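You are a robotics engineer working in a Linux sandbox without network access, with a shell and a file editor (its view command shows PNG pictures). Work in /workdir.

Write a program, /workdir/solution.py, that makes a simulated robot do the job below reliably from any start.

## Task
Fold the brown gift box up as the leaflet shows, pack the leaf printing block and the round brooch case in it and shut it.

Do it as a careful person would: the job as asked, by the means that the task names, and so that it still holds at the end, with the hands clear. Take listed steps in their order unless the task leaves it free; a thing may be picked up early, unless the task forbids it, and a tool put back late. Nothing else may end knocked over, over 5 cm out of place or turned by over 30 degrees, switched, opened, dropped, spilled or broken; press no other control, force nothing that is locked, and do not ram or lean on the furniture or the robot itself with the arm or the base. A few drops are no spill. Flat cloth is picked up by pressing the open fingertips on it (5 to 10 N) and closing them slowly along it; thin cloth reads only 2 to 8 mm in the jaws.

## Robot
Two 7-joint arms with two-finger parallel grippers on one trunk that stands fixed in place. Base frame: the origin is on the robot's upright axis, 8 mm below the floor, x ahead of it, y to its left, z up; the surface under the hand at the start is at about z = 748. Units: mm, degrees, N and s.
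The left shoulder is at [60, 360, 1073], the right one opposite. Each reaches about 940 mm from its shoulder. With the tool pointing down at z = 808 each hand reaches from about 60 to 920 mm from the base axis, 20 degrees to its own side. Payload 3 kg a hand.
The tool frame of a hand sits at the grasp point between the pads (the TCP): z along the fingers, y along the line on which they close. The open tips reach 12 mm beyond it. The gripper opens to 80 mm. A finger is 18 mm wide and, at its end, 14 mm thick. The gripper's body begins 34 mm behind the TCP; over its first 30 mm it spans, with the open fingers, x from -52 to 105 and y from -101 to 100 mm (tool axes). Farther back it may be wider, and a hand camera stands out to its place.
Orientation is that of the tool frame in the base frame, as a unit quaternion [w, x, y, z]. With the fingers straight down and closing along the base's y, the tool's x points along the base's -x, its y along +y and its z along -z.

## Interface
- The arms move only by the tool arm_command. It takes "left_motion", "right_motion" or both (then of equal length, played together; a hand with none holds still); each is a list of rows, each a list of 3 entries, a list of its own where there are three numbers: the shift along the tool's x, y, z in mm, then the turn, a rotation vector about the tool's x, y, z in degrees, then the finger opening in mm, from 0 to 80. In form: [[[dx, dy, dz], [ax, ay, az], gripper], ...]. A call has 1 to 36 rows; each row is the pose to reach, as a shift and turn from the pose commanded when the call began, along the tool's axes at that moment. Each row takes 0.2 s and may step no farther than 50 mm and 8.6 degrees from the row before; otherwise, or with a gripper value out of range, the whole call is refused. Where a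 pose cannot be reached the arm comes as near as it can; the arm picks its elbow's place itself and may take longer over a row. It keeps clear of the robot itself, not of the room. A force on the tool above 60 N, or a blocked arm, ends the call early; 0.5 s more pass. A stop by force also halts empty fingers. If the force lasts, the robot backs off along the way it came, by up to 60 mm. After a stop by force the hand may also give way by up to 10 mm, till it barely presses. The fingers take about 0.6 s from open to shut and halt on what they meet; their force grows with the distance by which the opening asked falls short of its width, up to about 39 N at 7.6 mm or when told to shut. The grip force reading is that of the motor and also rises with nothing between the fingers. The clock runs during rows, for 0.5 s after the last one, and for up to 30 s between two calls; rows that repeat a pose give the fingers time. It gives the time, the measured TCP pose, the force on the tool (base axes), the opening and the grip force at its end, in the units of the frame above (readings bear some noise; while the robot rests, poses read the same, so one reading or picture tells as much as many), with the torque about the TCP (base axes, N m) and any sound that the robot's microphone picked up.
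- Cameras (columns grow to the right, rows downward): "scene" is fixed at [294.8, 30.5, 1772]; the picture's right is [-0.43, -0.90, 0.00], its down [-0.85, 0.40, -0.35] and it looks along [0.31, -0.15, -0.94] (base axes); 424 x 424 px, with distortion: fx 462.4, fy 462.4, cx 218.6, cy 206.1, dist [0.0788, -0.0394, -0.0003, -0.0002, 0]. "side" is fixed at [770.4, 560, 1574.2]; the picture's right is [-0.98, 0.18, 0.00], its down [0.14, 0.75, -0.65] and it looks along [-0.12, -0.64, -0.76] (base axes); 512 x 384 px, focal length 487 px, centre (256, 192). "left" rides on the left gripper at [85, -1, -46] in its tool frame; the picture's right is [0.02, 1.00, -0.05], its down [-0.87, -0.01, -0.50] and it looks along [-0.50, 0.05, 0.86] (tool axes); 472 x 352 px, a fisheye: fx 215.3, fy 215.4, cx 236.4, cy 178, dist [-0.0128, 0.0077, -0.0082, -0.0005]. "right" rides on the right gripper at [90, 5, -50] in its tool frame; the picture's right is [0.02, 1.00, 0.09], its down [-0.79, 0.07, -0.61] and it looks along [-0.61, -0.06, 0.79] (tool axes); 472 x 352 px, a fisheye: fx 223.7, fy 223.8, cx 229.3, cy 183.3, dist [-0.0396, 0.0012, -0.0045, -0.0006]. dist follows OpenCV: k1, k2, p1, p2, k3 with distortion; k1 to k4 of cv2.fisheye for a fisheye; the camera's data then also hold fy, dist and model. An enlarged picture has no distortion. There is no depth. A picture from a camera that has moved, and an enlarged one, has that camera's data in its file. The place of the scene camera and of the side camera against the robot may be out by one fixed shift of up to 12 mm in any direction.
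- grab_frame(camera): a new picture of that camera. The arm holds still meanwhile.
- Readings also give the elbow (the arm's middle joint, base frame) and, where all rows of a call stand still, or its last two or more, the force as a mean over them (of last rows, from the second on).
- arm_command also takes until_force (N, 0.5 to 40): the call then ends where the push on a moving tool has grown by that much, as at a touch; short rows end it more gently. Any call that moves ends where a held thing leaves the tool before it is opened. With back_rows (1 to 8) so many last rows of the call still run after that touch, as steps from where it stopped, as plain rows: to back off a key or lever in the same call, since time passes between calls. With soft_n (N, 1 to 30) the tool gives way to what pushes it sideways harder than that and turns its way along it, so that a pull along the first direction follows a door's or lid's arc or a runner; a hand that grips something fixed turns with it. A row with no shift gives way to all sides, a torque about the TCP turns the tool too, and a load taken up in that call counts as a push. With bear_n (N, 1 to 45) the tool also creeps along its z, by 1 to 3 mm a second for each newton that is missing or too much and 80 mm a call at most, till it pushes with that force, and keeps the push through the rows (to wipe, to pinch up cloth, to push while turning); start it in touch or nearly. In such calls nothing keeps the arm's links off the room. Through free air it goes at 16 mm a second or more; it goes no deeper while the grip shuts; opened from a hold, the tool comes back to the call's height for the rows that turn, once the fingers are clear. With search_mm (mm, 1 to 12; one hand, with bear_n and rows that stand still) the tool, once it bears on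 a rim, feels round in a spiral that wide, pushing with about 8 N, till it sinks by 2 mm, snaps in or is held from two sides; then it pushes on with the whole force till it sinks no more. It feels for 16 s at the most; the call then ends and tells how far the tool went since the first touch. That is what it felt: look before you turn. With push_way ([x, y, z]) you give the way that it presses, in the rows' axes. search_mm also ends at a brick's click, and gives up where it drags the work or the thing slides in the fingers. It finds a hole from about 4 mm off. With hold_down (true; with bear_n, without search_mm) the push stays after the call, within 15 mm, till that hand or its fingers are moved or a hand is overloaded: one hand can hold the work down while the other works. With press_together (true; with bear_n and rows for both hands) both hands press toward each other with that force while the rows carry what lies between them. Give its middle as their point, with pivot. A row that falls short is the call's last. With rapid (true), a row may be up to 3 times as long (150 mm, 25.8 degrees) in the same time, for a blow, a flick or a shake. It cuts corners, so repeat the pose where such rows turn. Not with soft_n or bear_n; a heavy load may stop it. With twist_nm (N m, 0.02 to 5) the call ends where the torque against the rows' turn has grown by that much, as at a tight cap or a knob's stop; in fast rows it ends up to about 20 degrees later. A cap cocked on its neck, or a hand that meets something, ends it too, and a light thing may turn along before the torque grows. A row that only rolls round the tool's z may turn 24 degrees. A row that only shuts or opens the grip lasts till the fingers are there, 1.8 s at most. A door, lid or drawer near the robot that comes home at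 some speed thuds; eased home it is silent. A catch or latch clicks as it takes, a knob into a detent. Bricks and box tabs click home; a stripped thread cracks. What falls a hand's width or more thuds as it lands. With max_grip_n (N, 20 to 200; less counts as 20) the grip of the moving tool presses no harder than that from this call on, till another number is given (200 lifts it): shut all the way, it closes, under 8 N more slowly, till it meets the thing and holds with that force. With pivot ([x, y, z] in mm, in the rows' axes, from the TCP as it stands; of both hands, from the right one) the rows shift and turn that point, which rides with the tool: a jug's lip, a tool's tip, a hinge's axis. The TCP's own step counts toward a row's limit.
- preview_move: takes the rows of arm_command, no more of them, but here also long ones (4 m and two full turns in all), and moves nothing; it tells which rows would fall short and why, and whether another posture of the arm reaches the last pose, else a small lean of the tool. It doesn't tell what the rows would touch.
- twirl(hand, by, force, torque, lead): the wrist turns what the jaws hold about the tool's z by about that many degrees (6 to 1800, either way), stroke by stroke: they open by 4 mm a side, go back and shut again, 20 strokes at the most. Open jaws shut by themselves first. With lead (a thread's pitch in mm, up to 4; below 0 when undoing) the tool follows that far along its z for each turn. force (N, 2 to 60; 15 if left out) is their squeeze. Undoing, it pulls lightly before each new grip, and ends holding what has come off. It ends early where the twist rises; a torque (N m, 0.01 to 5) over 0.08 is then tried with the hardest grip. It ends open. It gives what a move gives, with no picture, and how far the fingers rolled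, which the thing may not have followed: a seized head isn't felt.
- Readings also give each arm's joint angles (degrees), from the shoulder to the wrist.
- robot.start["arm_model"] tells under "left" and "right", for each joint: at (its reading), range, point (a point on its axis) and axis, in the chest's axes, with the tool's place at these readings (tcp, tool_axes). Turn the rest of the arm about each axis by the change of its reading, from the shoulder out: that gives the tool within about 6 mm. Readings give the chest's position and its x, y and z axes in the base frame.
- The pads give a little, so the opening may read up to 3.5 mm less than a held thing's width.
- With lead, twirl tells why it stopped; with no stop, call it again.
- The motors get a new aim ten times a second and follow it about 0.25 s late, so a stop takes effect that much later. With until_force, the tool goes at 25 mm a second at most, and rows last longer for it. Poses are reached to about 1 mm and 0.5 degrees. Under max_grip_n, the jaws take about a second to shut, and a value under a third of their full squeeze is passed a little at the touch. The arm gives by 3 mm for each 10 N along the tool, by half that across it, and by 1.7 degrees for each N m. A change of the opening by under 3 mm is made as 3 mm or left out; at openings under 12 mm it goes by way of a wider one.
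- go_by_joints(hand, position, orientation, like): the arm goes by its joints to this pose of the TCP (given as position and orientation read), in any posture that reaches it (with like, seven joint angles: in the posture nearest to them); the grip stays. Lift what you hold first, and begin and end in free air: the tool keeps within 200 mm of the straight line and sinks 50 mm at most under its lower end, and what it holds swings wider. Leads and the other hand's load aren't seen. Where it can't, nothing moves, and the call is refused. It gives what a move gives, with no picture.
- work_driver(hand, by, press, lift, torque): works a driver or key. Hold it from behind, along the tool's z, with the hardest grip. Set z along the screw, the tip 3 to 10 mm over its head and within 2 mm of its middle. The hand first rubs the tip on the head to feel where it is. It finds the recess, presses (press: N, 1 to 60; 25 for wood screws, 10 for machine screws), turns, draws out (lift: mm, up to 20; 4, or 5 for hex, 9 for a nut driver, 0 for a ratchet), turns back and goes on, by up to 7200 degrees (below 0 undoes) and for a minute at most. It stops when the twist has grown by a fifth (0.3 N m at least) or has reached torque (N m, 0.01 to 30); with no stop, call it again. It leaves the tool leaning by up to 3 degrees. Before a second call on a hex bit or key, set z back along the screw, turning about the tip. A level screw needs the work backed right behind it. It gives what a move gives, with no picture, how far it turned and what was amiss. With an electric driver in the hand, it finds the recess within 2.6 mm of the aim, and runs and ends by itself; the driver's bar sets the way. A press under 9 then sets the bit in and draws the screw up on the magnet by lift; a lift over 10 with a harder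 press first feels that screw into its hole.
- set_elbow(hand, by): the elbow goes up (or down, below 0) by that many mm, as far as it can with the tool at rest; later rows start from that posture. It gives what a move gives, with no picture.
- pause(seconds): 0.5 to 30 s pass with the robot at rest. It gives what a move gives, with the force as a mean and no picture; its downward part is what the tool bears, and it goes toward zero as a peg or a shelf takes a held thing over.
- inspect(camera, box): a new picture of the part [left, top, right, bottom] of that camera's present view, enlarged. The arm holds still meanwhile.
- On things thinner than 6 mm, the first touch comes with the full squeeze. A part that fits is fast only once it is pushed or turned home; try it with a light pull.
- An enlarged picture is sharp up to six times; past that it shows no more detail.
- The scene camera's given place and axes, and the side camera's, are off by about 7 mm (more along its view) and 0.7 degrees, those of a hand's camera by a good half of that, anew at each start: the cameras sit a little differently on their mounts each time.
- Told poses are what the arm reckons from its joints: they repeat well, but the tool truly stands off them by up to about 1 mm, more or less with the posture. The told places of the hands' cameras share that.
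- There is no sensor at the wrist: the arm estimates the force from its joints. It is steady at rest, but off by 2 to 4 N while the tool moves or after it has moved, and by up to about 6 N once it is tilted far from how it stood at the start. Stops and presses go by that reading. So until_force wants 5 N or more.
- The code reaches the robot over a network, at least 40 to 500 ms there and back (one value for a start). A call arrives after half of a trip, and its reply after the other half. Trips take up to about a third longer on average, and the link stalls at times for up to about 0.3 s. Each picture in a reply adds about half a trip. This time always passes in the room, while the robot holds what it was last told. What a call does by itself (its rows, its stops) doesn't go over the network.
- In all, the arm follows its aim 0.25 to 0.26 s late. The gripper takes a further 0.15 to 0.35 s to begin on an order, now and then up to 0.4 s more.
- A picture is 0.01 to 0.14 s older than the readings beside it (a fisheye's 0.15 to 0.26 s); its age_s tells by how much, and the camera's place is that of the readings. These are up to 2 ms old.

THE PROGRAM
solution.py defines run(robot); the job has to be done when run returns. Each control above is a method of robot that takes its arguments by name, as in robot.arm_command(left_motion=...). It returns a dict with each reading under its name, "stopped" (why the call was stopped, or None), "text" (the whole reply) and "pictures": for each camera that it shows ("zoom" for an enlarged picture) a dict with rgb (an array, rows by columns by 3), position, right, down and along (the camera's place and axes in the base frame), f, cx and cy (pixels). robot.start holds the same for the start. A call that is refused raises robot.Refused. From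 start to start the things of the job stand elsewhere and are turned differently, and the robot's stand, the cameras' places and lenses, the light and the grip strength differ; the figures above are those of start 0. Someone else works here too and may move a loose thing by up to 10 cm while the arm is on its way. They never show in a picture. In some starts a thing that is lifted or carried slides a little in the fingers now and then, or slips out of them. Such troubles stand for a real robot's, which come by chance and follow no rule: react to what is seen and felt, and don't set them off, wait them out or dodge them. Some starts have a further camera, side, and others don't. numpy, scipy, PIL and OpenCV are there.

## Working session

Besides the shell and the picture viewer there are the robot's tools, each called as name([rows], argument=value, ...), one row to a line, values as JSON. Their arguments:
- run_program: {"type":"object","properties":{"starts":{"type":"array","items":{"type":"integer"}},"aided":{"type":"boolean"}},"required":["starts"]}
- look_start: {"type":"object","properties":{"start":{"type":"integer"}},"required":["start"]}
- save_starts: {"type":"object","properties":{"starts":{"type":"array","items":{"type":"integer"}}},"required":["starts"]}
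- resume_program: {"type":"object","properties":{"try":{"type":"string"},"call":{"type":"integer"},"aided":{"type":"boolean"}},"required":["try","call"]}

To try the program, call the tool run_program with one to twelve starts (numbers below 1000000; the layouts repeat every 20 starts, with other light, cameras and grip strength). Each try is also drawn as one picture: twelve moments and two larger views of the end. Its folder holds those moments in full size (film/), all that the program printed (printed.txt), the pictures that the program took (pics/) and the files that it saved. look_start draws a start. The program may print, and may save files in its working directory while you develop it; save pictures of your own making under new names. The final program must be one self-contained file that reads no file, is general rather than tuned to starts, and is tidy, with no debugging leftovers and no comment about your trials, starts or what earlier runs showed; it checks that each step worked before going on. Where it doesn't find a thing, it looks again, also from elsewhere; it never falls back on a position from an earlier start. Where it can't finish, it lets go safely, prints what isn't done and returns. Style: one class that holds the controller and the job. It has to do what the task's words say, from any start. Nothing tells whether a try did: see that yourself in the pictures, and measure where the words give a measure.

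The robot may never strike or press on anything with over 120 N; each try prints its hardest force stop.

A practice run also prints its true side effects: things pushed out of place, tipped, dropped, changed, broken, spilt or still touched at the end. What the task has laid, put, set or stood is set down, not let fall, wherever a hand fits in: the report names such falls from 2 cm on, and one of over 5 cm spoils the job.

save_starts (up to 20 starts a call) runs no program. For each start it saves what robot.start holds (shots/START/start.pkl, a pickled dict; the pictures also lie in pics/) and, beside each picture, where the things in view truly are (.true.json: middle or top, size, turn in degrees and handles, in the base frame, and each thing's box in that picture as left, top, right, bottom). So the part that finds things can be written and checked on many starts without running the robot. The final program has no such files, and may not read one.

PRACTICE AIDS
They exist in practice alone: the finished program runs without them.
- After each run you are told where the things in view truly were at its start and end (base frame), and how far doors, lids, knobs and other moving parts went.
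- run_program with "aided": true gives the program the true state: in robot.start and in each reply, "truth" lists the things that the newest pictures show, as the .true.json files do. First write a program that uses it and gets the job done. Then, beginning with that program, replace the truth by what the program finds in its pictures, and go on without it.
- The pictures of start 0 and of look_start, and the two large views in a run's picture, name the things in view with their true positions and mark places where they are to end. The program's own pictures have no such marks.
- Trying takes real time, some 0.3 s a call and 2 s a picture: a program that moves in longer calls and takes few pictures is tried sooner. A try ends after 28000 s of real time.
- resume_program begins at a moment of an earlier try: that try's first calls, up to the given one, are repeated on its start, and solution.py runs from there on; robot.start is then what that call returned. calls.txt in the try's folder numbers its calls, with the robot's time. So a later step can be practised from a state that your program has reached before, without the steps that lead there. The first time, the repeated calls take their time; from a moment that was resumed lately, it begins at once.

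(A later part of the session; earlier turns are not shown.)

```bash
cd /workdir && cat dev/src/c_see.py dev/src/d_plan.py
```

```text
    # ---------------------------------------------------------------- seeing

    def study_lens(self, hand):
        """Each pixel's ray in the camera's axes, and which pixels look past the hand itself."""
        camera = self.robot.start['pictures'][hand]
        position, turn = self.measured(hand)
        rows, columns = np.indices(camera['rgb'].shape[:2])
        plane = np.dstack([(columns - camera['cx']) / camera['f'], (rows - camera['cy']) / camera['fy']])
        angles = np.linspace(0, 1.3, 400)
        angle = np.interp(np.linalg.norm(plane, axis=2), self.distorted(camera, angles), angles)[..., None]
        rays = np.dstack([unit(plane) * np.sin(angle), np.cos(angle)])
        way = rays @ np.array([camera['right'], camera['down'], camera['along']]) @ turn
        mount = (camera['position'] - position) @ turn
        clear = (way[..., 0] * (TIP - mount[2]) > way[..., 2] * (15 - mount[0])) & (np.linalg.norm(plane, axis=2) < 1)
        return {'rays': rays.astype('f4'), 'clear': ndimage.binary_erosion(clear, iterations=3), 'mount': mount}

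    @staticmethod
    def distorted(camera, angle):
        return angle * np.polyval([*camera['dist'][::-1], 1], np.minimum(angle, 1.3) ** 2)

    def lookout(self, hand, place, roll=0., lean=15., stretch=335):
        """The hand pose that holds its camera at a place in the box frame, or as near it as is easy for the arm."""
        position, turn, opening = self.key(place, rot(Z, roll) @ tool(0, lean), 80, self.lens[hand]['mount'])
        for shoulder, reach in ((SHOULDER[hand].conjugate(), (335, None)), (SHOULDER[hand], (stretch, 755))):
            out = flat(position - 210 * turn[:, 2]) - shoulder
            position = position + lifted(out * (np.clip(abs(out), *reach) / abs(out) - 1), 0)
        return position, turn, opening

    def photograph(self, hand):
        self.wait(.5)
        return self.develop(hand, self.robot.grab_frame(camera=hand)['pictures'][hand])

    def develop(self, hand, picture):
        """Add to a picture how much warmer than the grey table each pixel is, leaving out both hands."""
        rgb = cv2.GaussianBlur(picture['rgb'].astype('f4'), (0, 0), .7) + 1
        clear = self.lens[hand]['clear'].copy()
        position, turn, _ = self.aim['left' if hand == 'right' else 'right']
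        for *part, radius in HAND_BALLS:
            centre = np.array([picture['right'], picture['down'], picture['along']]) @ (position + turn @ part - picture['position'])
            clear &= self.lens[hand]['rays'] @ centre < np.sqrt(abs(centre @ centre - radius ** 2))
        if hand not in self.white:
            lit = rgb[clear & (rgb[..., 2] > np.percentile(rgb[..., 2][clear], 60))]
            self.white[hand] = np.median(lit / lit[:, 1:2], axis=0)
        rgb /= self.white[hand]
        warmth = (rgb[..., 0] - rgb[..., 2]) / (rgb[..., 0] + rgb[..., 2] + 10)
        return dict(picture, hand=hand, colour=np.where(clear[..., None], rgb, np.nan), warmth=np.where(clear, warmth, np.nan))

    def camera_pose(self, view, error=None):
        error = self.mount_error[view['hand']] if error is None else error
        axes = np.array([view['right'], view['down'], view['along']]).T
        return view['position'] + axes @ error[:3], axes @ rot(error[3:])

    def sample(self, view, layer, points):
        """What a layer of the picture shows at a grid of base-frame points; NaN where it cannot see them."""
        eye, axes = self.camera_pose(view)
        way = (points - eye) @ axes
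        angle = np.arctan2(np.hypot(way[..., 0], way[..., 1]), way[..., 2])
        pixels = unit(way[..., :2]) * self.distorted(view, angle)[..., None] * (view['f'], view['fy']) + (view['cx'], view['cy'])
        return cv2.remap(view[layer], pixels.astype('f4'), None, cv2.INTER_LINEAR, borderValue=(np.nan,) * 3)

    def table_grid(self, cell, height=0.):
        x, y = np.meshgrid(np.arange(100, 1100, cell), np.arange(-900, 600, cell), indexing='ij')
        return np.dstack([x, y, np.full(x.shape, self.box[2] + height)])

    @staticmethod
    def silhouette(eye, folds):
        """The panels as a camera at eye (box frame) sees them against the table: (corners, their shadows)."""
        for corners, normal in shape(folds).values():
            corners = np.vstack([corners, corners + 1.5 * normal * np.sign((eye - corners[0]) @ normal)])
            shadows = (eye + (corners - eye) * eye[2] / np.maximum(eye[2] - corners[:, 2:], 20))[:, :2]
            hull = cv2.convexHull(shadows.astype('f4'), returnPoints=False)[:, 0]
            yield corners[hull], shadows[hull]

    def search_box(self, view):
        """Find the box anywhere in a picture by sliding and turning its silhouette over the table."""
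        grid = self.table_grid(6)
        brown = np.nan_to_num(np.clip((self.sample(view, 'warmth', grid) - BROWN) * 20, -1, 1))
        brown = np.pad(brown, 60)
        pattern = np.zeros((121, 121), 'f4')
        for _, shadows in self.silhouette(vec(0, -70, view['position'][2] - self.box[2]), self.folds):
            cv2.fillConvexPoly(pattern, np.round(shadows[:, ::-1] / 6 + 60).astype('i4'), 1)
        pattern = 3 * pattern - 2 * cv2.dilate(pattern, np.ones((7, 7)))
        best = -np.inf
        for yaw in range(-180, 180, 3):
            turned = cv2.warpAffine(pattern, cv2.getRotationMatrix2D((60, 60), yaw, 1), (121, 121))
            _, score, _, (column, row) = cv2.minMaxLoc(cv2.matchTemplate(brown, turned, cv2.TM_CCORR))
            if score > best:
                best, self.box = score, vec(*grid[row, column], yaw)

    def guess_folds(self, view, creases):
        """Set each named crease to the angle at which the silhouette best covers the brown in the picture."""
        x, y = np.mgrid[-250:250, -450:300]
        warmth = self.sample(view, 'warmth', placed(self.box, np.dstack([x, y, 0 * x])))
        brown = np.nan_to_num(np.clip((warmth - BROWN) * 20, -1, 1))
        eye = (self.camera_pose(view)[0] - self.box[:3]) @ rot(Z, self.box[3])

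        def cover(name, angle):
            covered = np.zeros(x.shape, 'u1')
            for _, shadows in self.silhouette(eye, {**self.folds, name: angle}):
                cv2.fillConvexPoly(covered, np.round(shadows[:, ::-1] + (450, 250)).astype('i4'), 1)
            return (brown * covered).sum() - 2 * abs(angle - self.folds.get(name, 0))

        for crease in creases:
            self.folds = {**self.folds, crease: max(range(0, 121, 5), key=lambda angle: cover(crease, angle))}

    def match_edges(self, view, reach):
        """Pair points of the expected silhouette with card-to-table edges within reach of them."""
        eye, axes = self.camera_pose(view)
        local_eye = (eye - self.box[:3]) @ rot(Z, self.box[3])
        covered = np.zeros((1400, 1400), 'u1')
        names, points, ways, shadows_at, normals = [], [], [], [], []
        for index, (corners, shadows) in enumerate(self.silhouette(local_eye, self.folds)):
            cv2.fillConvexPoly(covered, np.round((shadows[:, ::-1] + 700) * 16).astype('i4'), 1, shift=4)
            for k in range(len(corners)):
                run = shadows[k] - shadows[k - 1]
                length = np.linalg.norm(run)
                for t in np.linspace(3, length - 3, int(length / 4)) / length if length > 9 else ():
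                    names.append(index)
                    points.append(corners[k - 1] + t * (corners[k] - corners[k - 1]))
                    ways.append(corners[k] - corners[k - 1])
                    shadows_at.append(shadows[k - 1] + t * run)
                    normals.append(vec(run[1], -run[0]) / length)
        names, points, ways, shadows_at, normals = map(np.array, (names, points, ways, shadows_at, normals))
        outer = np.ones(len(names), bool)
        for distance in (2, 4, 7):
            outer &= covered[tuple(np.clip(np.round(shadows_at + distance * normals + 700), 0, 1399).astype(int).T)] == 0
        names, points, ways, shadows_at, normals = (a[outer] for a in (names, points, ways, shadows_at, normals))
        offsets = np.arange(-reach - 4, reach + 4.1, .5)
        lines = shadows_at[:, None] + offsets[:, None] * normals[:, None]
        lines = placed(self.box, np.dstack([lines, np.zeros(lines.shape[:2])]))
        profile = self.sample(view, 'warmth', lines)
        seen = ~np.isnan(profile).any(axis=1)
        profile = np.nan_to_num(profile)
        fall = -ndimage.gaussian_filter1d(profile, 2, axis=1, order=1, mode='nearest')
        each, peak = np.arange(len(fall)), fall[:, 8:-8].argmax(axis=1) + 8
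        before, at, after = (fall[each, peak + k] for k in (-1, 0, 1))
        inside, outside = profile[each, peak - 8], profile[each, peak + 8]
        found = seen & (at >= np.maximum(before, after)) & (inside - outside > .06) & (inside > BROWN) & (outside < BROWN)
        nudge = .5 * (after - before) / np.maximum(2 * at - before - after, 1e-9)
        edges = lines[each, peak] + nudge[:, None] * (lines[each, peak + 1] - lines[each, peak])
        return {'view': view, 'panel': names[found], 'point': points[found], 'way': ways[found],
                'ray': unit(edges[found] - eye) @ axes, 'expected': names[seen]}

    def fit(self, views, creases=(), reaches=(10, 4), calibrate=False, height_known=True):
        """Refine the box's pose, the named creases and, if asked, the cameras' mounts.

        Returns for each panel in sight the share of its silhouette that the pictures bear out.
        """
        hands = sorted({view['hand'] for view in views}) if calibrate else []
        prior = np.r_[self.box, [self.folds.get(name, 0) for name in creases], np.zeros(6 * len(hands))]
        spread = np.r_[20, 20, .05 if height_known else 20, 10, [20] * len(creases), ([3] * 3 + [.3] * 3) * len(hands)]

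        def unpack(guess):
            errors = dict(zip(hands, guess[4 + len(creases):].reshape(-1, 6)))
            return guess[:4], {**self.folds, **dict(zip(creases, guess[4:]))}, {**self.mount_error, **errors}

        def frames(folds):
            return np.array([np.c_[[c[1] - c[0], c[2] - c[0], normal, c[0]], (0, 0, 0, 1)] for c, normal in shape(folds).values()])

        def misses(guess):
            box, folds, errors = unpack(guess)
            bend = unbend @ frames(folds)
            result = []
            for match in matches:
                eye, axes = self.camera_pose(match['view'], errors[match['view']['hand']])
                own = bend[match['panel']]
                ends = [placed(box, np.einsum('ni,nij->nj', p, own[:, :3, :3]) + own[:, 3, :3]) - eye
                        for p in (match['point'], match['point'] + match['way'])]
                result.append(match['view']['f'] * (unit(np.cross(*ends)) @ axes * match['ray']).sum(axis=1))
            return np.concatenate(result)

        def softened(guess):
            miss = misses(guess)
            return np.r_[miss / np.hypot(1, miss * 6 / reach) ** .75, (guess - prior) / spread]

        guess = np.concatenate([prior[:4 + len(creases)], *(self.mount_error[hand] for hand in hands)])
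        for reach in reaches:
            matches = [self.match_edges(view, reach) for view in views]
            unbend = np.linalg.inv(frames(self.folds))
            guess = least_squares(softened, guess, x_scale=spread, max_nfev=25, ftol=1e-5).x
            self.box, self.folds, self.mount_error = unpack(guess)
        agreeing = np.concatenate([match['panel'] for match in matches])[np.abs(misses(guess)) < 1.3]
        expected = np.concatenate([match['expected'] for match in matches])
        shares = {name: np.sum(agreeing == index) / np.sum(expected == index)
                  for index, name in enumerate(PANELS) if np.sum(expected == index) > 5}
        return {**shares, 'all': len(agreeing) / max(len(expected), 60)}

    def find_good(self, view, name):
        """Where a picture shows the face of one of the goods: its place and heading in the box frame, or None."""
        face, middle = good_face(name), flat((view['position'] - self.box[:3]) @ rot(Z, self.box[3]))
        for span, step in ((340, 20), (70, 3)):
            x, y = np.mgrid[-span:span:2, -span:span:2]
            grid = placed(self.box, lifted(middle, 28) + np.dstack([x, y, 0 * x]))
            warmth = self.sample(view, 'warmth', grid)
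            light = np.log(self.sample(view, 'colour', grid) / 100) @ GOODS[name]['channels']
            light = cv2.GaussianBlur(ndimage.grey_opening(np.nan_to_num(light).astype('f4'), 3), (0, 0), 1.3)
            hue = cv2.blur(np.nan_to_num(warmth), (15, 15))
            possible = hue > BROWN if name == 'block' else hue < BROWN / 2
            possible &= cv2.blur(np.isnan(warmth).astype('f4'), (27, 27)) < .03
            possible &= (self.inset(flat(grid)) > 0) & (abs(flat(grid) - SHOULDER['left']) < 850)
            matches = []
            for angle in range(0, 360, step if name == 'block' else 360):
                pattern, weight = cv2.split(cv2.warpAffine(face, cv2.getRotationMatrix2D((26, 26), angle, 1), (53, 53)))
                weight /= weight.sum()
                pattern -= (pattern * weight).sum()
                spread = abs(cv2.filter2D(light ** 2, -1, weight) - cv2.filter2D(light, -1, weight) ** 2) + .002
                likeness = cv2.filter2D(light, -1, pattern * weight) / np.sqrt((pattern ** 2 * weight).sum() * spread)
                _, score, _, (column, row) = cv2.minMaxLoc(likeness * possible)
                matches.append((score, row, column, angle))
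            score, row, column, angle = max(matches)
            middle += x[row, column] + 1j * y[row, column]
        return (middle, angle) if score > GOODS[name]['likeness'] else None

    # ---------------------------------------------------------------- making room

    def map_table(self, views):
        """Find the table's near edge, and how far each place is from the other things that stand on it."""
        cell = 3
        grid = self.table_grid(cell)
        blank = np.zeros(grid.shape[:2], 'u1')
        for corners, _ in shape(self.folds).values():
            cv2.fillConvexPoly(blank, np.round((placed(self.box, corners) - grid[0, 0])[:, 1::-1] / cell).astype('i4'), 1)
        apart = ndimage.distance_transform_edt(blank == 0) * cell > 14
        rise, brown, marked, seen = (np.zeros(blank.shape) for _ in range(4))
        for view in views:
            light = np.log(self.sample(view, 'colour', grid)[..., 1])
            table = np.nanmedian(light[apart & (ndimage.distance_transform_edt(blank == 0) * cell < 60)])
            beyond, before = np.roll(light, -3, axis=0), np.roll(light, 3, axis=0)
            step = np.roll(light, -1, axis=0) - np.roll(light, 1, axis=0)
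            rise += np.where(apart & (beyond > table - .4) & (beyond > before + .1) & (step > 0), np.minimum(step, .4), 0)
            brown += ndimage.binary_opening((self.sample(view, 'warmth', grid) > BROWN * 1.3) & apart, iterations=2)
            marked += np.hypot(*np.gradient(light)) > .03
            seen += ~np.isnan(light)
        best = -1
        for inward in np.exp(1j * np.radians(np.arange(-20, 20, .5))):
            depth, under_box = (flat(grid) / inward).real.ravel(), (flat(self.box) / inward).real
            votes = np.bincount((depth // cell + 200).astype(int), rise.ravel() * (depth < under_box - 30))
            votes = np.convolve(votes, (1, 2, 1), 'same')
            if votes.max() > best:
                best, self.edge = votes.max(), (inward, (votes.argmax() - 199.5) * cell)
        on_table = apart & (self.inset(flat(grid)) > 20) & (np.abs(grid[..., 1] + 100) < 550)
        things = (brown > 0) & on_table
        things |= (marked > 0) & on_table & (ndimage.distance_transform_edt(~things) * cell < 60)
        things = ndimage.binary_opening(ndimage.binary_closing(things, iterations=8)) | (on_table & (seen == 0))
        distance = ndimage.distance_transform_edt(~things) - ndimage.distance_transform_edt(things)
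        self.clearance = distance * cell, flat(grid[0, 0]), cell

    def room(self, places):
        """How far places are from the nearest thing on the table."""
        distance, corner, cell = self.clearance
        cells = (places - corner) / cell
        return ndimage.map_coordinates(distance, (cells.real, cells.imag), order=0, mode='nearest')

    def inset(self, places):
        """How far places lie behind the table's near edge."""
        return (places / self.edge[0]).real - self.edge[1]

    def spot_cost(self, stage, places, turns):
        """How badly each of these poses of the box suits a stage."""
        def lack(margin, softness):
            return np.logaddexp(0, -margin / softness) * softness

        outline, support, farthest, nearest = stage
        zone = np.concatenate([np.linspace(a, b, int(abs(a - b) / 35) + 1, endpoint=False) for a, b in zip(outline, outline[1:])])
        zone = np.r_[zone, .4 * zone[::2].real + 1j * zone[::2].imag]
        zone = np.r_[zone, -zone.conj()]
        elbow_room = abs(places + np.outer(nearest, turns) - SHOULDER['right']).min(axis=0)
        return (5 * lack(self.room(places[:, None] + turns[:, None] * zone).min(axis=1), 8)
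                + 2.5 * lack(self.inset(places + turns * support), 8)
                + 8 * lack(785 - abs(places + turns * farthest - SHOULDER['left']), 8)
                + 8 * lack(elbow_room - 232, 9) + .5 * lack(elbow_room - 350, 20)
                + (np.angle(turns, True) / 4) ** 2 + (np.angle(turns, True) / 14) ** 6 + abs(places - 480) / 10)

    def choose_spot(self, stage):
        """The pose of the box that suits a stage best."""
        places = flat(self.table_grid(7)[28:100, 65:145]).ravel()
        yaws = np.arange(-21, 22, 3)
        costs = [self.spot_cost(stage, places, np.full(len(places), np.exp(1j * np.radians(yaw)))) for yaw in yaws]
        yaw, place = np.unravel_index(np.argmin(costs), np.shape(costs))
        return vec(places[place].real, places[place].imag, self.box[2], yaws[yaw])

    def plan_push(self, goal):
        """The first of up to four pushes that take the blank to a good spot; None if it lies well as it is."""
        def lack(margin):
            return np.maximum(0, -margin).reshape(*margin.shape[:2], -1).max(axis=2)

        pushes = list(steady_pushes())
        edge, way, opening, shifts, swings = map(np.array, zip(*pushes))
        outline = np.array([58 + 189j, 72 + 184j, 114 + 139j, 125 + 118j, 126 + 40j, 126 - 40j, 124 - 120j,
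                            113 - 182j, 113 - 261j, 56 - 324j, -324j, 187j])
        outline = np.r_[outline, -outline[:-2].conj()]
        hand = (edge - 19 * way)[:, None, None]
        fingers = hand + way[:, None, None] * (-9 + 1j * vec(-1, 1) * (opening[:, None, None] / 2 + 14))
        body = hand + way[:, None, None] * (-20 + 1j * vec(-100, 100))
        place, turn = np.array([flat(self.box)]), np.exp(1j * np.radians(self.box[3:]))
        spent, first = np.zeros(1), None
        best = self.spot_cost(TRAY_STAGE, place, turn)[0], None
        for _ in range(4):
            places, turns = place[:, None, None] + turn[:, None, None] * shifts, turn[:, None, None] * swings

            def at(points):
                return places[..., None] + turns[..., None] * points

            stretch = abs(at(hand) - SHOULDER['right'])
            spent = (spent[:, None] + 6 + abs(shifts[:, -1]) / 30 + 6 * lack(self.room(at(outline)[:, :, 1:]) - 12)
                     + 40 * lack(self.room(at(fingers)) - 6) + 2 * lack(self.room(at(body)) + 15)
                     + 30 * lack(np.minimum(stretch - 235, 775 - stretch)) + 12 * (lack(self.inset(at(fingers)) + 10) > 0)
                     + 2 * lack(self.inset(at(np.array([-62j, -230j, 130j]))) - (90, 30, 20))).ravel()
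            place, turn = places[..., -1].ravel(), turns[..., -1].ravel()
            first = np.arange(len(pushes)) if first is None else np.repeat(first, len(pushes))
            yaw = np.angle(turn, True)
            order = np.argsort(spent + .3 * abs(place - flat(goal)) + abs(yaw - goal[3]))[:3000]
            totals = spent[order] + self.spot_cost(TRAY_STAGE, place[order], turn[order])
            if totals.min() < best[0]:
                best = totals.min(), pushes[first[order[totals.argmin()]]]
            _, distinct = np.unique(np.c_[place.real // 25, place.imag // 25, yaw // 8][order], axis=0, return_index=True)
            place, turn, spent, first = (a[order[np.sort(distinct)[:50]]] for a in (place, turn, spent, first))
        return best[1]

    def find_blank(self):
        """Look over the table with both hands till the blank is found; returns the pictures."""
        for ahead, aside, height in ((0, 0, 480), (60, -90, 520), (-30, 110, 430)):
            views, self.box = [], vec(0, 0, TABLE, 0)
            for x in (400 + ahead, 640 + ahead):
                self.travel_both({'left': self.lookout('left', (x, 200 + aside, height), lean=10),
                                  'right': self.lookout('right', (x, -260 + aside, height), lean=10)}, 340)
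                views += [self.photograph(hand) for hand in HANDS]
            for view in views[1:]:
                self.box[2] = TABLE
                self.search_box(view)
                if self.fit(views, reaches=(16, 8, 4), calibrate=True, height_known=False)['all'] > .5:
                    return views
        raise RuntimeError('the blank is not to be found')

    def locate(self, hand, y, creases=(), height=280):
        """Look at the box from above its end at y, and update its pose and the named creases."""
        for rise in (0, 80, 160):
            self.travel(hand, self.lookout(hand, (0, y, height + rise), -90 * HANDS[hand], rise / 10 - 5))
            self.swing_elbow(hand, self.elbows[hand])
            view, folds = self.photograph(hand), self.folds
            for lost in (False, True):
                if lost:
                    self.search_box(view)
                self.fit([view], (), (12, 6))
                self.guess_folds(view, creases)
                if self.fit([view], creases, (12, 6, 4))['all'] > .55:
                    return
                self.folds = folds
        raise RuntimeError('the box is not to be seen as expected')

    def feel_table(self, hand='right'):
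        """Touch the blank's floor: that gives the table's height."""
        def at(z):
            return self.key((0, 0, z), tool(90), 80)

        self.travel(hand, at(30), 150)
        if not self.touch(hand, at(-25)):
            raise RuntimeError('the table is not where it seemed')
        self.box[2] += self.spot(hand)[2] - 3
        self.move(hand, [at(-1.5)], 3)
        self.box[2] += self.spot(hand)[2] - 3

    def survey(self):
        """Find the blank and the table's height, and map what stands around it."""
        views = self.find_blank()
        self.feel_table()
        self.fit(views, reaches=(16, 8, 4), calibrate=True)
        self.travel('right', self.lookout('right', (0, -250, 330), 90, -5))
        if self.fit(views + [self.photograph('right')], reaches=(16, 8, 4), calibrate=True)['all'] < .4:
            raise RuntimeError('the views of the blank do not agree')
        self.map_table(views)

    def push_blank(self, hand='right'):
        """Push the flat blank by its edges to where there is room to fold it."""
        goal = self.choose_spot(TRAY_STAGE)
        for _ in range(12):
            self.locate(hand, -250, height=330)
            push = self.plan_push(goal)
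            if push is None:
                return
            edge, way, opening, shifts, turns = push
            middle = self.easy_roll(hand, self.box) - 40 - self.box[3]
            roll = middle + wrap(2 * (np.angle(way, True) - middle)) / 2
            centre = shifts[-1] / (1 - turns[-1])

            def at(turn, gap, z):
                place = centre + turn * (edge - (9 + gap) * way - centre)
                return self.key((place.real, place.imag, z), tool(roll + np.angle(turn, True)), opening)

            # Fingertips that start beyond the table must pass over its edge.
            z = 1 if self.inset(flat(at(1, 9, 0)[0])) > 50 else 1.9
            self.travel(hand, at(1, 9, 4))
            self.move(hand, [at(1, 9, z)] * 2)
            z += np.clip(z - self.spot(hand)[2], -.7, .7)
            blocked = self.move(hand, [at(turn, 0, z) for turn in turns[-1] ** np.linspace(0, 1, 9)], 8, 4,
                                may_stop=True, until_force=12)
            self.move(hand, [self.shifted(hand, vec(-4 * way.real, -4 * way.imag, 4))])
            if not blocked:
                self.box = vec(*placed(self.box, (shifts[-1].real, shifts[-1].imag, 0)), self.box[3] + np.angle(turns[-1], True))
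        raise RuntimeError('the blank does not go to a free place')

    def calibrate_cameras(self):
        """See the blank with each hand rolled three ways: that tells how the cameras really sit on the hands."""
        views = []
        for hand, own in (('right', -1), ('left', 1)):
            middle = self.easy_roll(hand, self.box) - self.box[3] - 15 * own
            for roll, back, height, lean in ((90, 110, 280, 5), (0, 110, 210, 12), (-90, -10, 300, 18)):
                roll = middle + roll * own
                self.travel(hand, self.lookout(hand, vec(0, 20 * own - 50, height) - back * rot(Z, roll) @ X, roll, lean))
                views.append(self.photograph(hand))
            self.park(hand)
        if self.fit(views, reaches=(10, 4, 4), calibrate=True)['all'] < .6:
            raise RuntimeError('the views of the blank do not agree')
```

```bash
cd /workdir && cat dev/src/*.py > solution.py && python3 -m py_compile solution.py && awk 'length>130{print FILENAME": "FNR": "length}' dev/src/*.py
```

```text
dev/src/a_head.py: 164: 133
dev/src/c_see.py: 39: 133
dev/src/c_see.py: 158: 131
dev/src/e_fold.py: 270: 131
dev/src/e_fold.py: 324: 135
```

run_program(starts=[1010,1011,1012,1013,1014,1015,1016,1017,1018,1019])

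```text
start 1010: the program ran to its end; ended at 1073 s after 425 calls; force stops 0; side effects: none; picture: runs/075_start1010/film.png
truly, at the start (base frame, mm): brown gift box middle [642.0, -195.0, 736.0], turned -175.0 degrees; leaf printing block middle [568.0, 182.0, 755.0], turned -94.0 degrees; brown gift box inside top [642.0, -197.0, 737.0], turned -175.0 degrees; round brooch case middle [700.0, 154.0, 755.0], turned 1.0 degrees; brown gift box right back ear middle [551.0, -309.0, 736.0], turned to 0.0 degrees (shut 90.0, open 0.0); goods board middle [636.0, 168.0, 740.0], turned 84.0 degrees; brown gift box right side middle [541.0, -204.0, 736.0], turned to -0.0 degrees (shut 90.0, open 0.0); brown gift box back wall middle [652.0, -301.0, 736.0], turned to -0.0 degrees (shut 90.0, open 0.0); brown gift box right lid wing middle [571.0, -413.0, 736.0], turned to 0.0 degrees (shut 90.0, open 0.0); brown gift box lid middle [661.0, -401.0, 736.0], turned to 0.0 degrees (shut 90.0, open 0.0); brown gift box right front ear middle [532.0, -97.0, 736.0], turned to -0.0 degrees (shut 90.0, open 0.0); brown gift box left back ear middle [752.0, -291.0, 736.0], turned to 0.0 degrees (shut 90.0, open 0.0); brown gift box front wall middle [632.0, -89.0, 736.0], turned to -0.0 degrees (shut 90.0, open 0.0); brown gift box left side middle [743.0, -186.0, 736.0], turned to -0.0 degrees (shut 90.0, open 0.0); brown gift box left lid wing middle [752.0, -396.0, 736.0], turned to 0.0 degrees (shut 90.0, open 0.0); brown gift box lid flap middle [670.0, -497.0, 736.0], turned to 0.0 degrees (shut 90.0, open 0.0)
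truly, at the end (base frame, mm): brown gift box middle [575.0, -78.0, 736.0], turned -177.0 degrees; leaf printing block middle [579.0, -59.0, 747.0], turned 3.0 degrees; brown gift box inside top [576.0, -80.0, 737.0], turned -177.0 degrees; round brooch case middle [564.0, -123.0, 747.0], turned -7.0 degrees; goods board middle [636.0, 168.0, 740.0], turned 84.0 degrees; brown gift box wall top middle [571.0, 0.0, 785.0], turned to 90.6 degrees (shut 90.0, open 0.0); brown gift box back wall middle [580.0, -161.0, 761.0], turned to 87.3 degrees (shut 90.0, open 0.0); brown gift box front wall middle [571.0, 3.0, 761.0], turned to 89.4 degrees (shut 90.0, open 0.0); brown gift box left back ear middle [629.0, -154.0, 761.0], turned to 89.4 degrees (shut 90.0, open 0.0); brown gift box lid flap middle [572.0, -8.0, 768.0], turned to 88.0 degrees (shut 90.0, open 0.0); brown gift box left front ear middle [619.0, 3.0, 761.0], turned to 89.6 degrees (shut 90.0, open 0.0); brown gift box inner wall middle [571.0, -4.0, 761.0], turned to 88.5 degrees (shut 90.0, open 0.0); brown gift box right front ear middle [524.0, -3.0, 761.0], turned to 89.6 degrees (shut 90.0, open 0.0); brown gift box right back ear middle [531.0, -159.0, 761.0], turned to 89.4 degrees (shut 90.0, open 0.0); brown gift box lid middle [576.0, -86.0, 787.0], turned to 91.4 degrees (shut 90.0, open 0.0); brown gift box left lid wing middle [648.0, -78.0, 768.0], turned to 89.7 degrees (shut 90.0, open 0.0)
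truly, parts that move: brown gift box right back ear turns from 90 (shut) to 0 (open) degrees: 0 at the start, -21.8 to 150.4 on the way, 89.4 at the end; brown gift box right side turns from 90 (shut) to 0 (open) degrees: -0 at the start, -0 to 145.5 on the way, 89.6 at the end; brown gift box back wall turns from 90 (shut) to 0 (open) degrees: -0 at the start, -0.4 to 90.5 on the way, 87.3 at the end; brown gift box right lid wing turns from 90 (shut) to 0 (open) degrees: 0 at the start, 0 to 151.4 on the way, 90.3 at the end; brown gift box lid turns from 90 (shut) to 0 (open) degrees: 0 at the start, 0 to 91.4 on the way, 91.4 at the end; brown gift box right front ear turns from 90 (shut) to 0 (open) degrees: -0 at the start, -21.4 to 150.9 on the way, 89.6 at the end; brown gift box left back ear turns from 90 (shut) to 0 (open) degrees: 0 at the start, -23 to 150.7 on the way, 89.4 at the end; brown gift box front wall turns from 90 (shut) to 0 (open) degrees: -0 at the start, -0.4 to 90.7 on the way, 89.4 at the end
The box is folded, packed and shut.

start 1011: the program ran to its end; ended at 1250 s after 453 calls; force stops 0; side effects: none; picture: runs/075_start1011/film.png
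truly, at the start (base frame, mm): brown gift box middle [377.0, -214.0, 747.0], turned -176.0 degrees; leaf printing block middle [413.0, 115.0, 766.0], turned 89.0 degrees; brown gift box inside top [377.0, -216.0, 748.0], turned -176.0 degrees; round brooch case middle [336.0, 96.0, 765.0], turned 123.0 degrees; brown gift box left back ear middle [485.0, -313.0, 747.0], turned to 0.0 degrees (shut 90.0, open 0.0); brown gift box left lid wing middle [482.0, -418.0, 747.0], turned to 0.0 degrees (shut 90.0, open 0.0); brown gift box back wall middle [384.0, -320.0, 747.0], turned to -0.0 degrees (shut 90.0, open 0.0); brown gift box left side middle [478.0, -207.0, 747.0], turned to -0.0 degrees (shut 90.0, open 0.0); brown gift box lid middle [391.0, -421.0, 747.0], turned to 0.0 degrees (shut 90.0, open 0.0); brown gift box right back ear middle [283.0, -326.0, 747.0], turned to 0.0 degrees (shut 90.0, open 0.0); brown gift box lid flap middle [398.0, -517.0, 747.0], turned to 0.0 degrees (shut 90.0, open 0.0); brown gift box right lid wing middle [301.0, -430.0, 747.0], turned to 0.0 degrees (shut 90.0, open 0.0); brown gift box left front ear middle [470.0, -100.0, 747.0], turned to -0.0 degrees (shut 90.0, open 0.0); brown gift box right side middle [276.0, -221.0, 747.0], turned to -0.0 degrees (shut 90.0, open 0.0); brown gift box front wall middle [370.0, -108.0, 747.0], turned to -0.0 degrees (shut 90.0, open 0.0); brown gift box wall top middle [368.0, -80.0, 747.0], turned to -0.0 degrees (shut 90.0, open 0.0)
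truly, at the end (base frame, mm): brown gift box middle [487.0, -173.0, 747.0], turned -178.0 degrees; leaf printing block middle [492.0, -155.0, 757.0], turned -178.0 degrees; brown gift box inside top [487.0, -174.0, 748.0], turned -178.0 degrees; round brooch case middle [474.0, -216.0, 756.0], turned 113.0 degrees; goods board middle [388.0, 121.0, 751.0], turned -88.0 degrees; brown gift box wall top middle [484.0, -94.0, 796.0], turned to 90.8 degrees (shut 90.0, open 0.0); brown gift box left front ear middle [531.0, -93.0, 771.0], turned to 89.6 degrees (shut 90.0, open 0.0); brown gift box front wall middle [484.0, -91.0, 771.0], turned to 89.4 degrees (shut 90.0, open 0.0); brown gift box lid flap middle [484.0, -102.0, 776.0], turned to 87.2 degrees (shut 90.0, open 0.0); brown gift box inner wall middle [484.0, -98.0, 771.0], turned to 88.4 degrees (shut 90.0, open 0.0); brown gift box left back ear middle [538.0, -249.0, 771.0], turned to 89.4 degrees (shut 90.0, open 0.0); brown gift box right front ear middle [437.0, -96.0, 771.0], turned to 89.6 degrees (shut 90.0, open 0.0); brown gift box back wall middle [490.0, -255.0, 771.0], turned to 87.4 degrees (shut 90.0, open 0.0); brown gift box right back ear middle [440.0, -253.0, 771.0], turned to 89.4 degrees (shut 90.0, open 0.0); brown gift box lid middle [487.0, -180.0, 796.0], turned to 92.4 degrees (shut 90.0, open 0.0); brown gift box left lid wing middle [559.0, -174.0, 777.0], turned to 90.7 degrees (shut 90.0, open 0.0)
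truly, parts that move: brown gift box left back ear turns from 90 (shut) to 0 (open) degrees: 0 at the start, -24.2 to 151.6 on the way, 89.4 at the end; brown gift box left lid wing turns from 90 (shut) to 0 (open) degrees: 0 at the start, 0 to 151.8 on the way, 90.7 at the end; brown gift box back wall turns from 90 (shut) to 0 (open) degrees: -0 at the start, -1.5 to 90.5 on the way, 87.4 at the end; brown gift box left side turns from 90 (shut) to 0 (open) degrees: -0 at the start, -0 to 146.6 on the way, 89.6 at the end; brown gift box lid turns from 90 (shut) to 0 (open) degrees: 0 at the start, -0.8 to 92.4 on the way, 92.4 at the end; brown gift box right back ear turns from 90 (shut) to 0 (open) degrees: 0 at the start, -17.7 to 150.3 on the way, 89.4 at the end; brown gift box lid flap turns from 90 (shut) to 0 (open) degrees: 0 at the start, -2 to 112 on the way, 87.2 at the end; brown gift box right lid wing turns from 90 (shut) to 0 (open) degrees: 0 at the start, 0 to 151.3 on the way, 90.4 at the end
The box is folded, packed and shut.

start 1012: the program ran to its end; ended at 1196 s after 470 calls; force stops 0; side effects: none; picture: runs/075_start1012/film.png
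truly, at the start (base frame, mm): brown gift box middle [622.0, -227.0, 742.0], turned 132.0 degrees; leaf printing block middle [647.0, 211.0, 761.0], turned 176.0 degrees; brown gift box inside top [620.0, -228.0, 744.0], turned 132.0 degrees; round brooch case middle [579.0, 151.0, 761.0], turned -97.0 degrees; goods board middle [615.0, 186.0, 746.0], turned -71.0 degrees; brown gift box lid middle [467.0, -365.0, 742.0], turned to -0.0 degrees (shut 90.0, open 0.0); brown gift box right lid wing middle [404.0, -299.0, 742.0], turned to -0.0 degrees (shut 90.0, open 0.0); brown gift box back wall middle [542.0, -297.0, 742.0], turned to 0.0 degrees (shut 90.0, open 0.0); brown gift box right back ear middle [475.0, -222.0, 742.0], turned to 0.0 degrees (shut 90.0, open 0.0); brown gift box left lid wing middle [525.0, -435.0, 742.0], turned to 0.0 degrees (shut 90.0, open 0.0); brown gift box lid flap middle [395.0, -429.0, 742.0], turned to -0.0 degrees (shut 90.0, open 0.0); brown gift box left back ear middle [610.0, -372.0, 742.0], turned to 0.0 degrees (shut 90.0, open 0.0); brown gift box right side middle [554.0, -151.0, 742.0], turned to 0.0 degrees (shut 90.0, open 0.0); brown gift box left side middle [689.0, -302.0, 742.0], turned to -0.0 degrees (shut 90.0, open 0.0); brown gift box right front ear middle [635.0, -80.0, 742.0], turned to 0.0 degrees (shut 90.0, open 0.0); brown gift box front wall middle [701.0, -156.0, 742.0], turned to -0.0 degrees (shut 90.0, open 0.0)
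truly, at the end (base frame, mm): brown gift box middle [606.0, -73.0, 742.0], turned -175.0 degrees; leaf printing block middle [609.0, -55.0, 752.0], turned -175.0 degrees; brown gift box inside top [607.0, -75.0, 744.0], turned -175.0 degrees; round brooch case middle [596.0, -117.0, 752.0], turned -107.0 degrees; goods board middle [615.0, 186.0, 746.0], turned -71.0 degrees; brown gift box wall top middle [599.0, 5.0, 791.0], turned to 91.9 degrees (shut 90.0, open 0.0); brown gift box back wall middle [614.0, -156.0, 767.0], turned to 87.3 degrees (shut 90.0, open 0.0); brown gift box left back ear middle [663.0, -147.0, 767.0], turned to 89.4 degrees (shut 90.0, open 0.0); brown gift box front wall middle [599.0, 8.0, 767.0], turned to 89.4 degrees (shut 90.0, open 0.0); brown gift box left front ear middle [647.0, 9.0, 767.0], turned to 89.6 degrees (shut 90.0, open 0.0); brown gift box lid flap middle [600.0, -3.0, 774.0], turned to 87.9 degrees (shut 90.0, open 0.0); brown gift box right back ear middle [565.0, -156.0, 767.0], turned to 89.4 degrees (shut 90.0, open 0.0); brown gift box inner wall middle [600.0, 1.0, 767.0], turned to 87.2 degrees (shut 90.0, open 0.0); brown gift box lid middle [607.0, -80.0, 793.0], turned to 91.5 degrees (shut 90.0, open 0.0); brown gift box left lid wing middle [678.0, -70.0, 774.0], turned to 91.5 degrees (shut 90.0, open 0.0); brown gift box left side middle [683.0, -66.0, 767.0], turned to 89.5 degrees (shut 90.0, open 0.0)
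truly, parts that move: brown gift box lid turns from 90 (shut) to 0 (open) degrees: -0 at the start, -0 to 91.5 on the way, 91.5 at the end; brown gift box right lid wing turns from 90 (shut) to 0 (open) degrees: -0 at the start, -0 to 153.6 on the way, 91.8 at the end; brown gift box back wall turns from 90 (shut) to 0 (open) degrees: 0 at the start, -0.9 to 90.5 on the way, 87.3 at the end; brown gift box right back ear turns from 90 (shut) to 0 (open) degrees: 0 at the start, -22 to 150.3 on the way, 89.4 at the end; brown gift box left lid wing turns from 90 (shut) to 0 (open) degrees: 0 at the start, 0 to 153.1 on the way, 91.5 at the end; brown gift box lid flap turns from 90 (shut) to 0 (open) degrees: -0 at the start, -2.8 to 113 on the way, 87.9 at the end; brown gift box left back ear turns from 90 (shut) to 0 (open) degrees: 0 at the start, -25.5 to 150.4 on the way, 89.4 at the end; brown gift box right side turns from 90 (shut) to 0 (open) degrees: 0 at the start, 0 to 145.6 on the way, 89.5 at the end
The box is folded, packed and shut.

start 1013: the program ran to its end; ended at 1234 s after 447 calls; force stops 0; side effects: none; picture: runs/075_start1013/film.png
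truly, at the start (base frame, mm): brown gift box middle [371.0, -324.0, 733.0], turned -179.0 degrees; leaf printing block middle [357.0, 49.0, 752.0], turned 138.0 degrees; brown gift box inside top [371.0, -326.0, 734.0], turned -179.0 degrees; round brooch case middle [401.0, 109.0, 752.0], turned 23.0 degrees; brown gift box back wall middle [374.0, -430.0, 733.0], turned to -0.0 degrees (shut 90.0, open 0.0); brown gift box left side middle [472.0, -322.0, 733.0], turned to -0.0 degrees (shut 90.0, open 0.0); brown gift box left back ear middle [474.0, -428.0, 733.0], turned to 0.0 degrees (shut 90.0, open 0.0); brown gift box right side middle [270.0, -326.0, 733.0], turned to -0.0 degrees (shut 90.0, open 0.0); brown gift box front wall middle [369.0, -218.0, 733.0], turned to -0.0 degrees (shut 90.0, open 0.0); brown gift box right back ear middle [273.0, -432.0, 733.0], turned to 0.0 degrees (shut 90.0, open 0.0); brown gift box left front ear middle [470.0, -215.0, 733.0], turned to -0.0 degrees (shut 90.0, open 0.0); brown gift box lid middle [376.0, -531.0, 733.0], turned to 0.0 degrees (shut 90.0, open 0.0); brown gift box wall top middle [368.0, -190.0, 733.0], turned to -0.0 degrees (shut 90.0, open 0.0); brown gift box left lid wing middle [467.0, -533.0, 733.0], turned to 0.0 degrees (shut 90.0, open 0.0); brown gift box right front ear middle [268.0, -219.0, 733.0], turned to -0.0 degrees (shut 90.0, open 0.0); brown gift box inner wall middle [368.0, -162.0, 733.0], turned to 0.0 degrees (shut 90.0, open 0.0)
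truly, at the end (base frame, mm): brown gift box middle [350.0, -257.0, 733.0], turned -172.0 degrees; leaf printing block middle [369.0, -236.0, 744.0], turned -172.0 degrees; brown gift box inside top [350.0, -258.0, 734.0], turned -172.0 degrees; round brooch case middle [343.0, -302.0, 743.0], turned 33.0 degrees; brown gift box wall top middle [338.0, -179.0, 782.0], turned to 90.6 degrees (shut 90.0, open 0.0); brown gift box left front ear middle [385.0, -172.0, 758.0], turned to 89.6 degrees (shut 90.0, open 0.0); goods board middle [370.0, 67.0, 737.0], turned 163.0 degrees; brown gift box lid flap middle [339.0, -187.0, 764.0], turned to 87.7 degrees (shut 90.0, open 0.0); brown gift box front wall middle [338.0, -176.0, 758.0], turned to 89.4 degrees (shut 90.0, open 0.0); brown gift box inner wall middle [339.0, -183.0, 758.0], turned to 88.5 degrees (shut 90.0, open 0.0); brown gift box right front ear middle [291.0, -186.0, 758.0], turned to 89.6 degrees (shut 90.0, open 0.0); brown gift box left lid wing middle [421.0, -250.0, 764.0], turned to 91.5 degrees (shut 90.0, open 0.0); brown gift box lid middle [351.0, -264.0, 783.0], turned to 91.8 degrees (shut 90.0, open 0.0); brown gift box left side middle [425.0, -245.0, 758.0], turned to 89.5 degrees (shut 90.0, open 0.0); brown gift box right lid wing middle [279.0, -271.0, 764.0], turned to 91.4 degrees (shut 90.0, open 0.0); brown gift box right side middle [274.0, -268.0, 758.0], turned to 89.4 degrees (shut 90.0, open 0.0)
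truly, parts that move: brown gift box back wall turns from 90 (shut) to 0 (open) degrees: -0 at the start, -0.1 to 90.5 on the way, 87.4 at the end; brown gift box left side turns from 90 (shut) to 0 (open) degrees: -0 at the start, -0 to 146.7 on the way, 89.5 at the end; brown gift box left back ear turns from 90 (shut) to 0 (open) degrees: 0 at the start, -24.9 to 151.8 on the way, 89.4 at the end; brown gift box right side turns from 90 (shut) to 0 (open) degrees: -0 at the start, -0 to 146.6 on the way, 89.4 at the end; brown gift box front wall turns from 90 (shut) to 0 (open) degrees: -0 at the start, -3.5 to 90.6 on the way, 89.4 at the end; brown gift box right back ear turns from 90 (shut) to 0 (open) degrees: 0 at the start, -24.9 to 150.1 on the way, 89.4 at the end; brown gift box left front ear turns from 90 (shut) to 0 (open) degrees: -0 at the start, -24.5 to 150.4 on the way, 89.6 at the end; brown gift box lid turns from 90 (shut) to 0 (open) degrees: 0 at the start, -0.7 to 91.8 on the way, 91.8 at the end
The box is folded, packed and shut.

start 1014: the program ran to its end; ended at 1037 s after 421 calls; force stops 1, the hardest at 60 N; side effects: none; picture: runs/075_start1014/film.png
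truly, at the start (base frame, mm): brown gift box middle [566.0, -186.0, 743.0], turned 164.0 degrees; leaf printing block middle [584.0, 203.0, 762.0], turned 162.0 degrees; brown gift box inside top [566.0, -188.0, 745.0], turned 164.0 degrees; round brooch case middle [574.0, 75.0, 761.0], turned -16.0 degrees; goods board middle [599.0, 144.0, 748.0], turned -6.0 degrees; brown gift box back wall middle [536.0, -288.0, 743.0], turned to -0.0 degrees (shut 90.0, open 0.0); brown gift box left side middle [663.0, -215.0, 743.0], turned to -0.0 degrees (shut 90.0, open 0.0); brown gift box right side middle [469.0, -158.0, 743.0], turned to -0.0 degrees (shut 90.0, open 0.0); brown gift box left back ear middle [633.0, -316.0, 743.0], turned to 0.0 degrees (shut 90.0, open 0.0); brown gift box right back ear middle [440.0, -259.0, 743.0], turned to 0.0 degrees (shut 90.0, open 0.0); brown gift box front wall middle [596.0, -85.0, 743.0], turned to -0.0 degrees (shut 90.0, open 0.0); brown gift box wall top middle [604.0, -58.0, 743.0], turned to -0.0 degrees (shut 90.0, open 0.0); brown gift box left front ear middle [694.0, -112.0, 743.0], turned to -0.0 degrees (shut 90.0, open 0.0); brown gift box right front ear middle [500.0, -55.0, 743.0], turned to -0.0 degrees (shut 90.0, open 0.0); brown gift box lid middle [508.0, -385.0, 743.0], turned to 0.0 degrees (shut 90.0, open 0.0); brown gift box inner wall middle [612.0, -31.0, 743.0], turned to 0.0 degrees (shut 90.0, open 0.0)
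truly, at the end (base frame, mm): brown gift box middle [556.0, -135.0, 743.0], turned -178.0 degrees; leaf printing block middle [561.0, -116.0, 753.0], turned -178.0 degrees; brown gift box inside top [556.0, -137.0, 745.0], turned -178.0 degrees; round brooch case middle [543.0, -178.0, 753.0], turned -27.0 degrees; goods board middle [599.0, 144.0, 748.0], turned -6.0 degrees; brown gift box wall top middle [554.0, -57.0, 792.0], turned to 90.1 degrees (shut 90.0, open 0.0); brown gift box front wall middle [554.0, -54.0, 768.0], turned to 89.4 degrees (shut 90.0, open 0.0); brown gift box left front ear middle [601.0, -55.0, 768.0], turned to 89.6 degrees (shut 90.0, open 0.0); brown gift box lid flap middle [554.0, -65.0, 774.0], turned to 87.6 degrees (shut 90.0, open 0.0); brown gift box inner wall middle [554.0, -61.0, 768.0], turned to 89.0 degrees (shut 90.0, open 0.0); brown gift box back wall middle [559.0, -218.0, 768.0], turned to 87.4 degrees (shut 90.0, open 0.0); brown gift box left back ear middle [608.0, -212.0, 768.0], turned to 89.4 degrees (shut 90.0, open 0.0); brown gift box right front ear middle [506.0, -59.0, 768.0], turned to 89.6 degrees (shut 90.0, open 0.0); brown gift box right back ear middle [510.0, -215.0, 768.0], turned to 89.4 degrees (shut 90.0, open 0.0); brown gift box lid middle [557.0, -143.0, 793.0], turned to 92.0 degrees (shut 90.0, open 0.0); brown gift box left lid wing middle [628.0, -137.0, 774.0], turned to 90.1 degrees (shut 90.0, open 0.0)
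truly, parts that move: brown gift box back wall turns from 90 (shut) to 0 (open) degrees: -0 at the start, -0.9 to 90.5 on the way, 87.4 at the end; brown gift box left side turns from 90 (shut) to 0 (open) degrees: -0 at the start, -0 to 146.6 on the way, 89.4 at the end; brown gift box right side turns from 90 (shut) to 0 (open) degrees: -0 at the start, -0 to 145.9 on the way, 89.4 at the end; brown gift box left back ear turns from 90 (shut) to 0 (open) degrees: 0 at the start, -24.9 to 149.4 on the way, 89.4 at the end; brown gift box right back ear turns from 90 (shut) to 0 (open) degrees: 0 at the start, -22.7 to 149.7 on the way, 89.4 at the end; brown gift box front wall turns from 90 (shut) to 0 (open) degrees: -0 at the start, -1.2 to 90.6 on the way, 89.4 at the end; brown gift box wall top turns from 90 (shut) to 0 (open) degrees: -0 at the start, -0.3 to 91.9 on the way, 90.1 at the end; brown gift box left front ear turns from 90 (shut) to 0 (open) degrees: -0 at the start, -24.4 to 147.2 on the way, 89.6 at the end
The box is folded, packed and shut.

start 1015: the program ran to its end; ended at 1086 s after 417 calls; force stops 1, the hardest at 60 N; side effects: none; picture: runs/075_start1015/film.png
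truly, at the start (base frame, mm): brown gift box middle [494.0, 13.0, 746.0], turned -134.0 degrees; leaf printing block middle [563.0, 298.0, 766.0], turned 80.0 degrees; brown gift box inside top [495.0, 12.0, 748.0], turned -134.0 degrees; round brooch case middle [595.0, 192.0, 765.0], turned -64.0 degrees; brown gift box right side middle [423.0, -59.0, 746.0], turned to -0.0 degrees (shut 90.0, open 0.0); brown gift box right back ear middle [499.0, -133.0, 746.0], turned to 0.0 degrees (shut 90.0, open 0.0); brown gift box back wall middle [570.0, -62.0, 746.0], turned to -0.0 degrees (shut 90.0, open 0.0); goods board middle [572.0, 255.0, 751.0], turned 30.0 degrees; brown gift box right front ear middle [346.0, 16.0, 746.0], turned to -0.0 degrees (shut 90.0, open 0.0); brown gift box right lid wing middle [580.0, -199.0, 746.0], turned to 0.0 degrees (shut 90.0, open 0.0); brown gift box front wall middle [418.0, 87.0, 746.0], turned to -0.0 degrees (shut 90.0, open 0.0); brown gift box lid middle [642.0, -132.0, 746.0], turned to 0.0 degrees (shut 90.0, open 0.0); brown gift box left side middle [565.0, 85.0, 746.0], turned to -0.0 degrees (shut 90.0, open 0.0); brown gift box left back ear middle [640.0, 11.0, 746.0], turned to 0.0 degrees (shut 90.0, open 0.0); brown gift box left front ear middle [488.0, 160.0, 746.0], turned to -0.0 degrees (shut 90.0, open 0.0); brown gift box wall top middle [398.0, 107.0, 746.0], turned to -0.0 degrees (shut 90.0, open 0.0)
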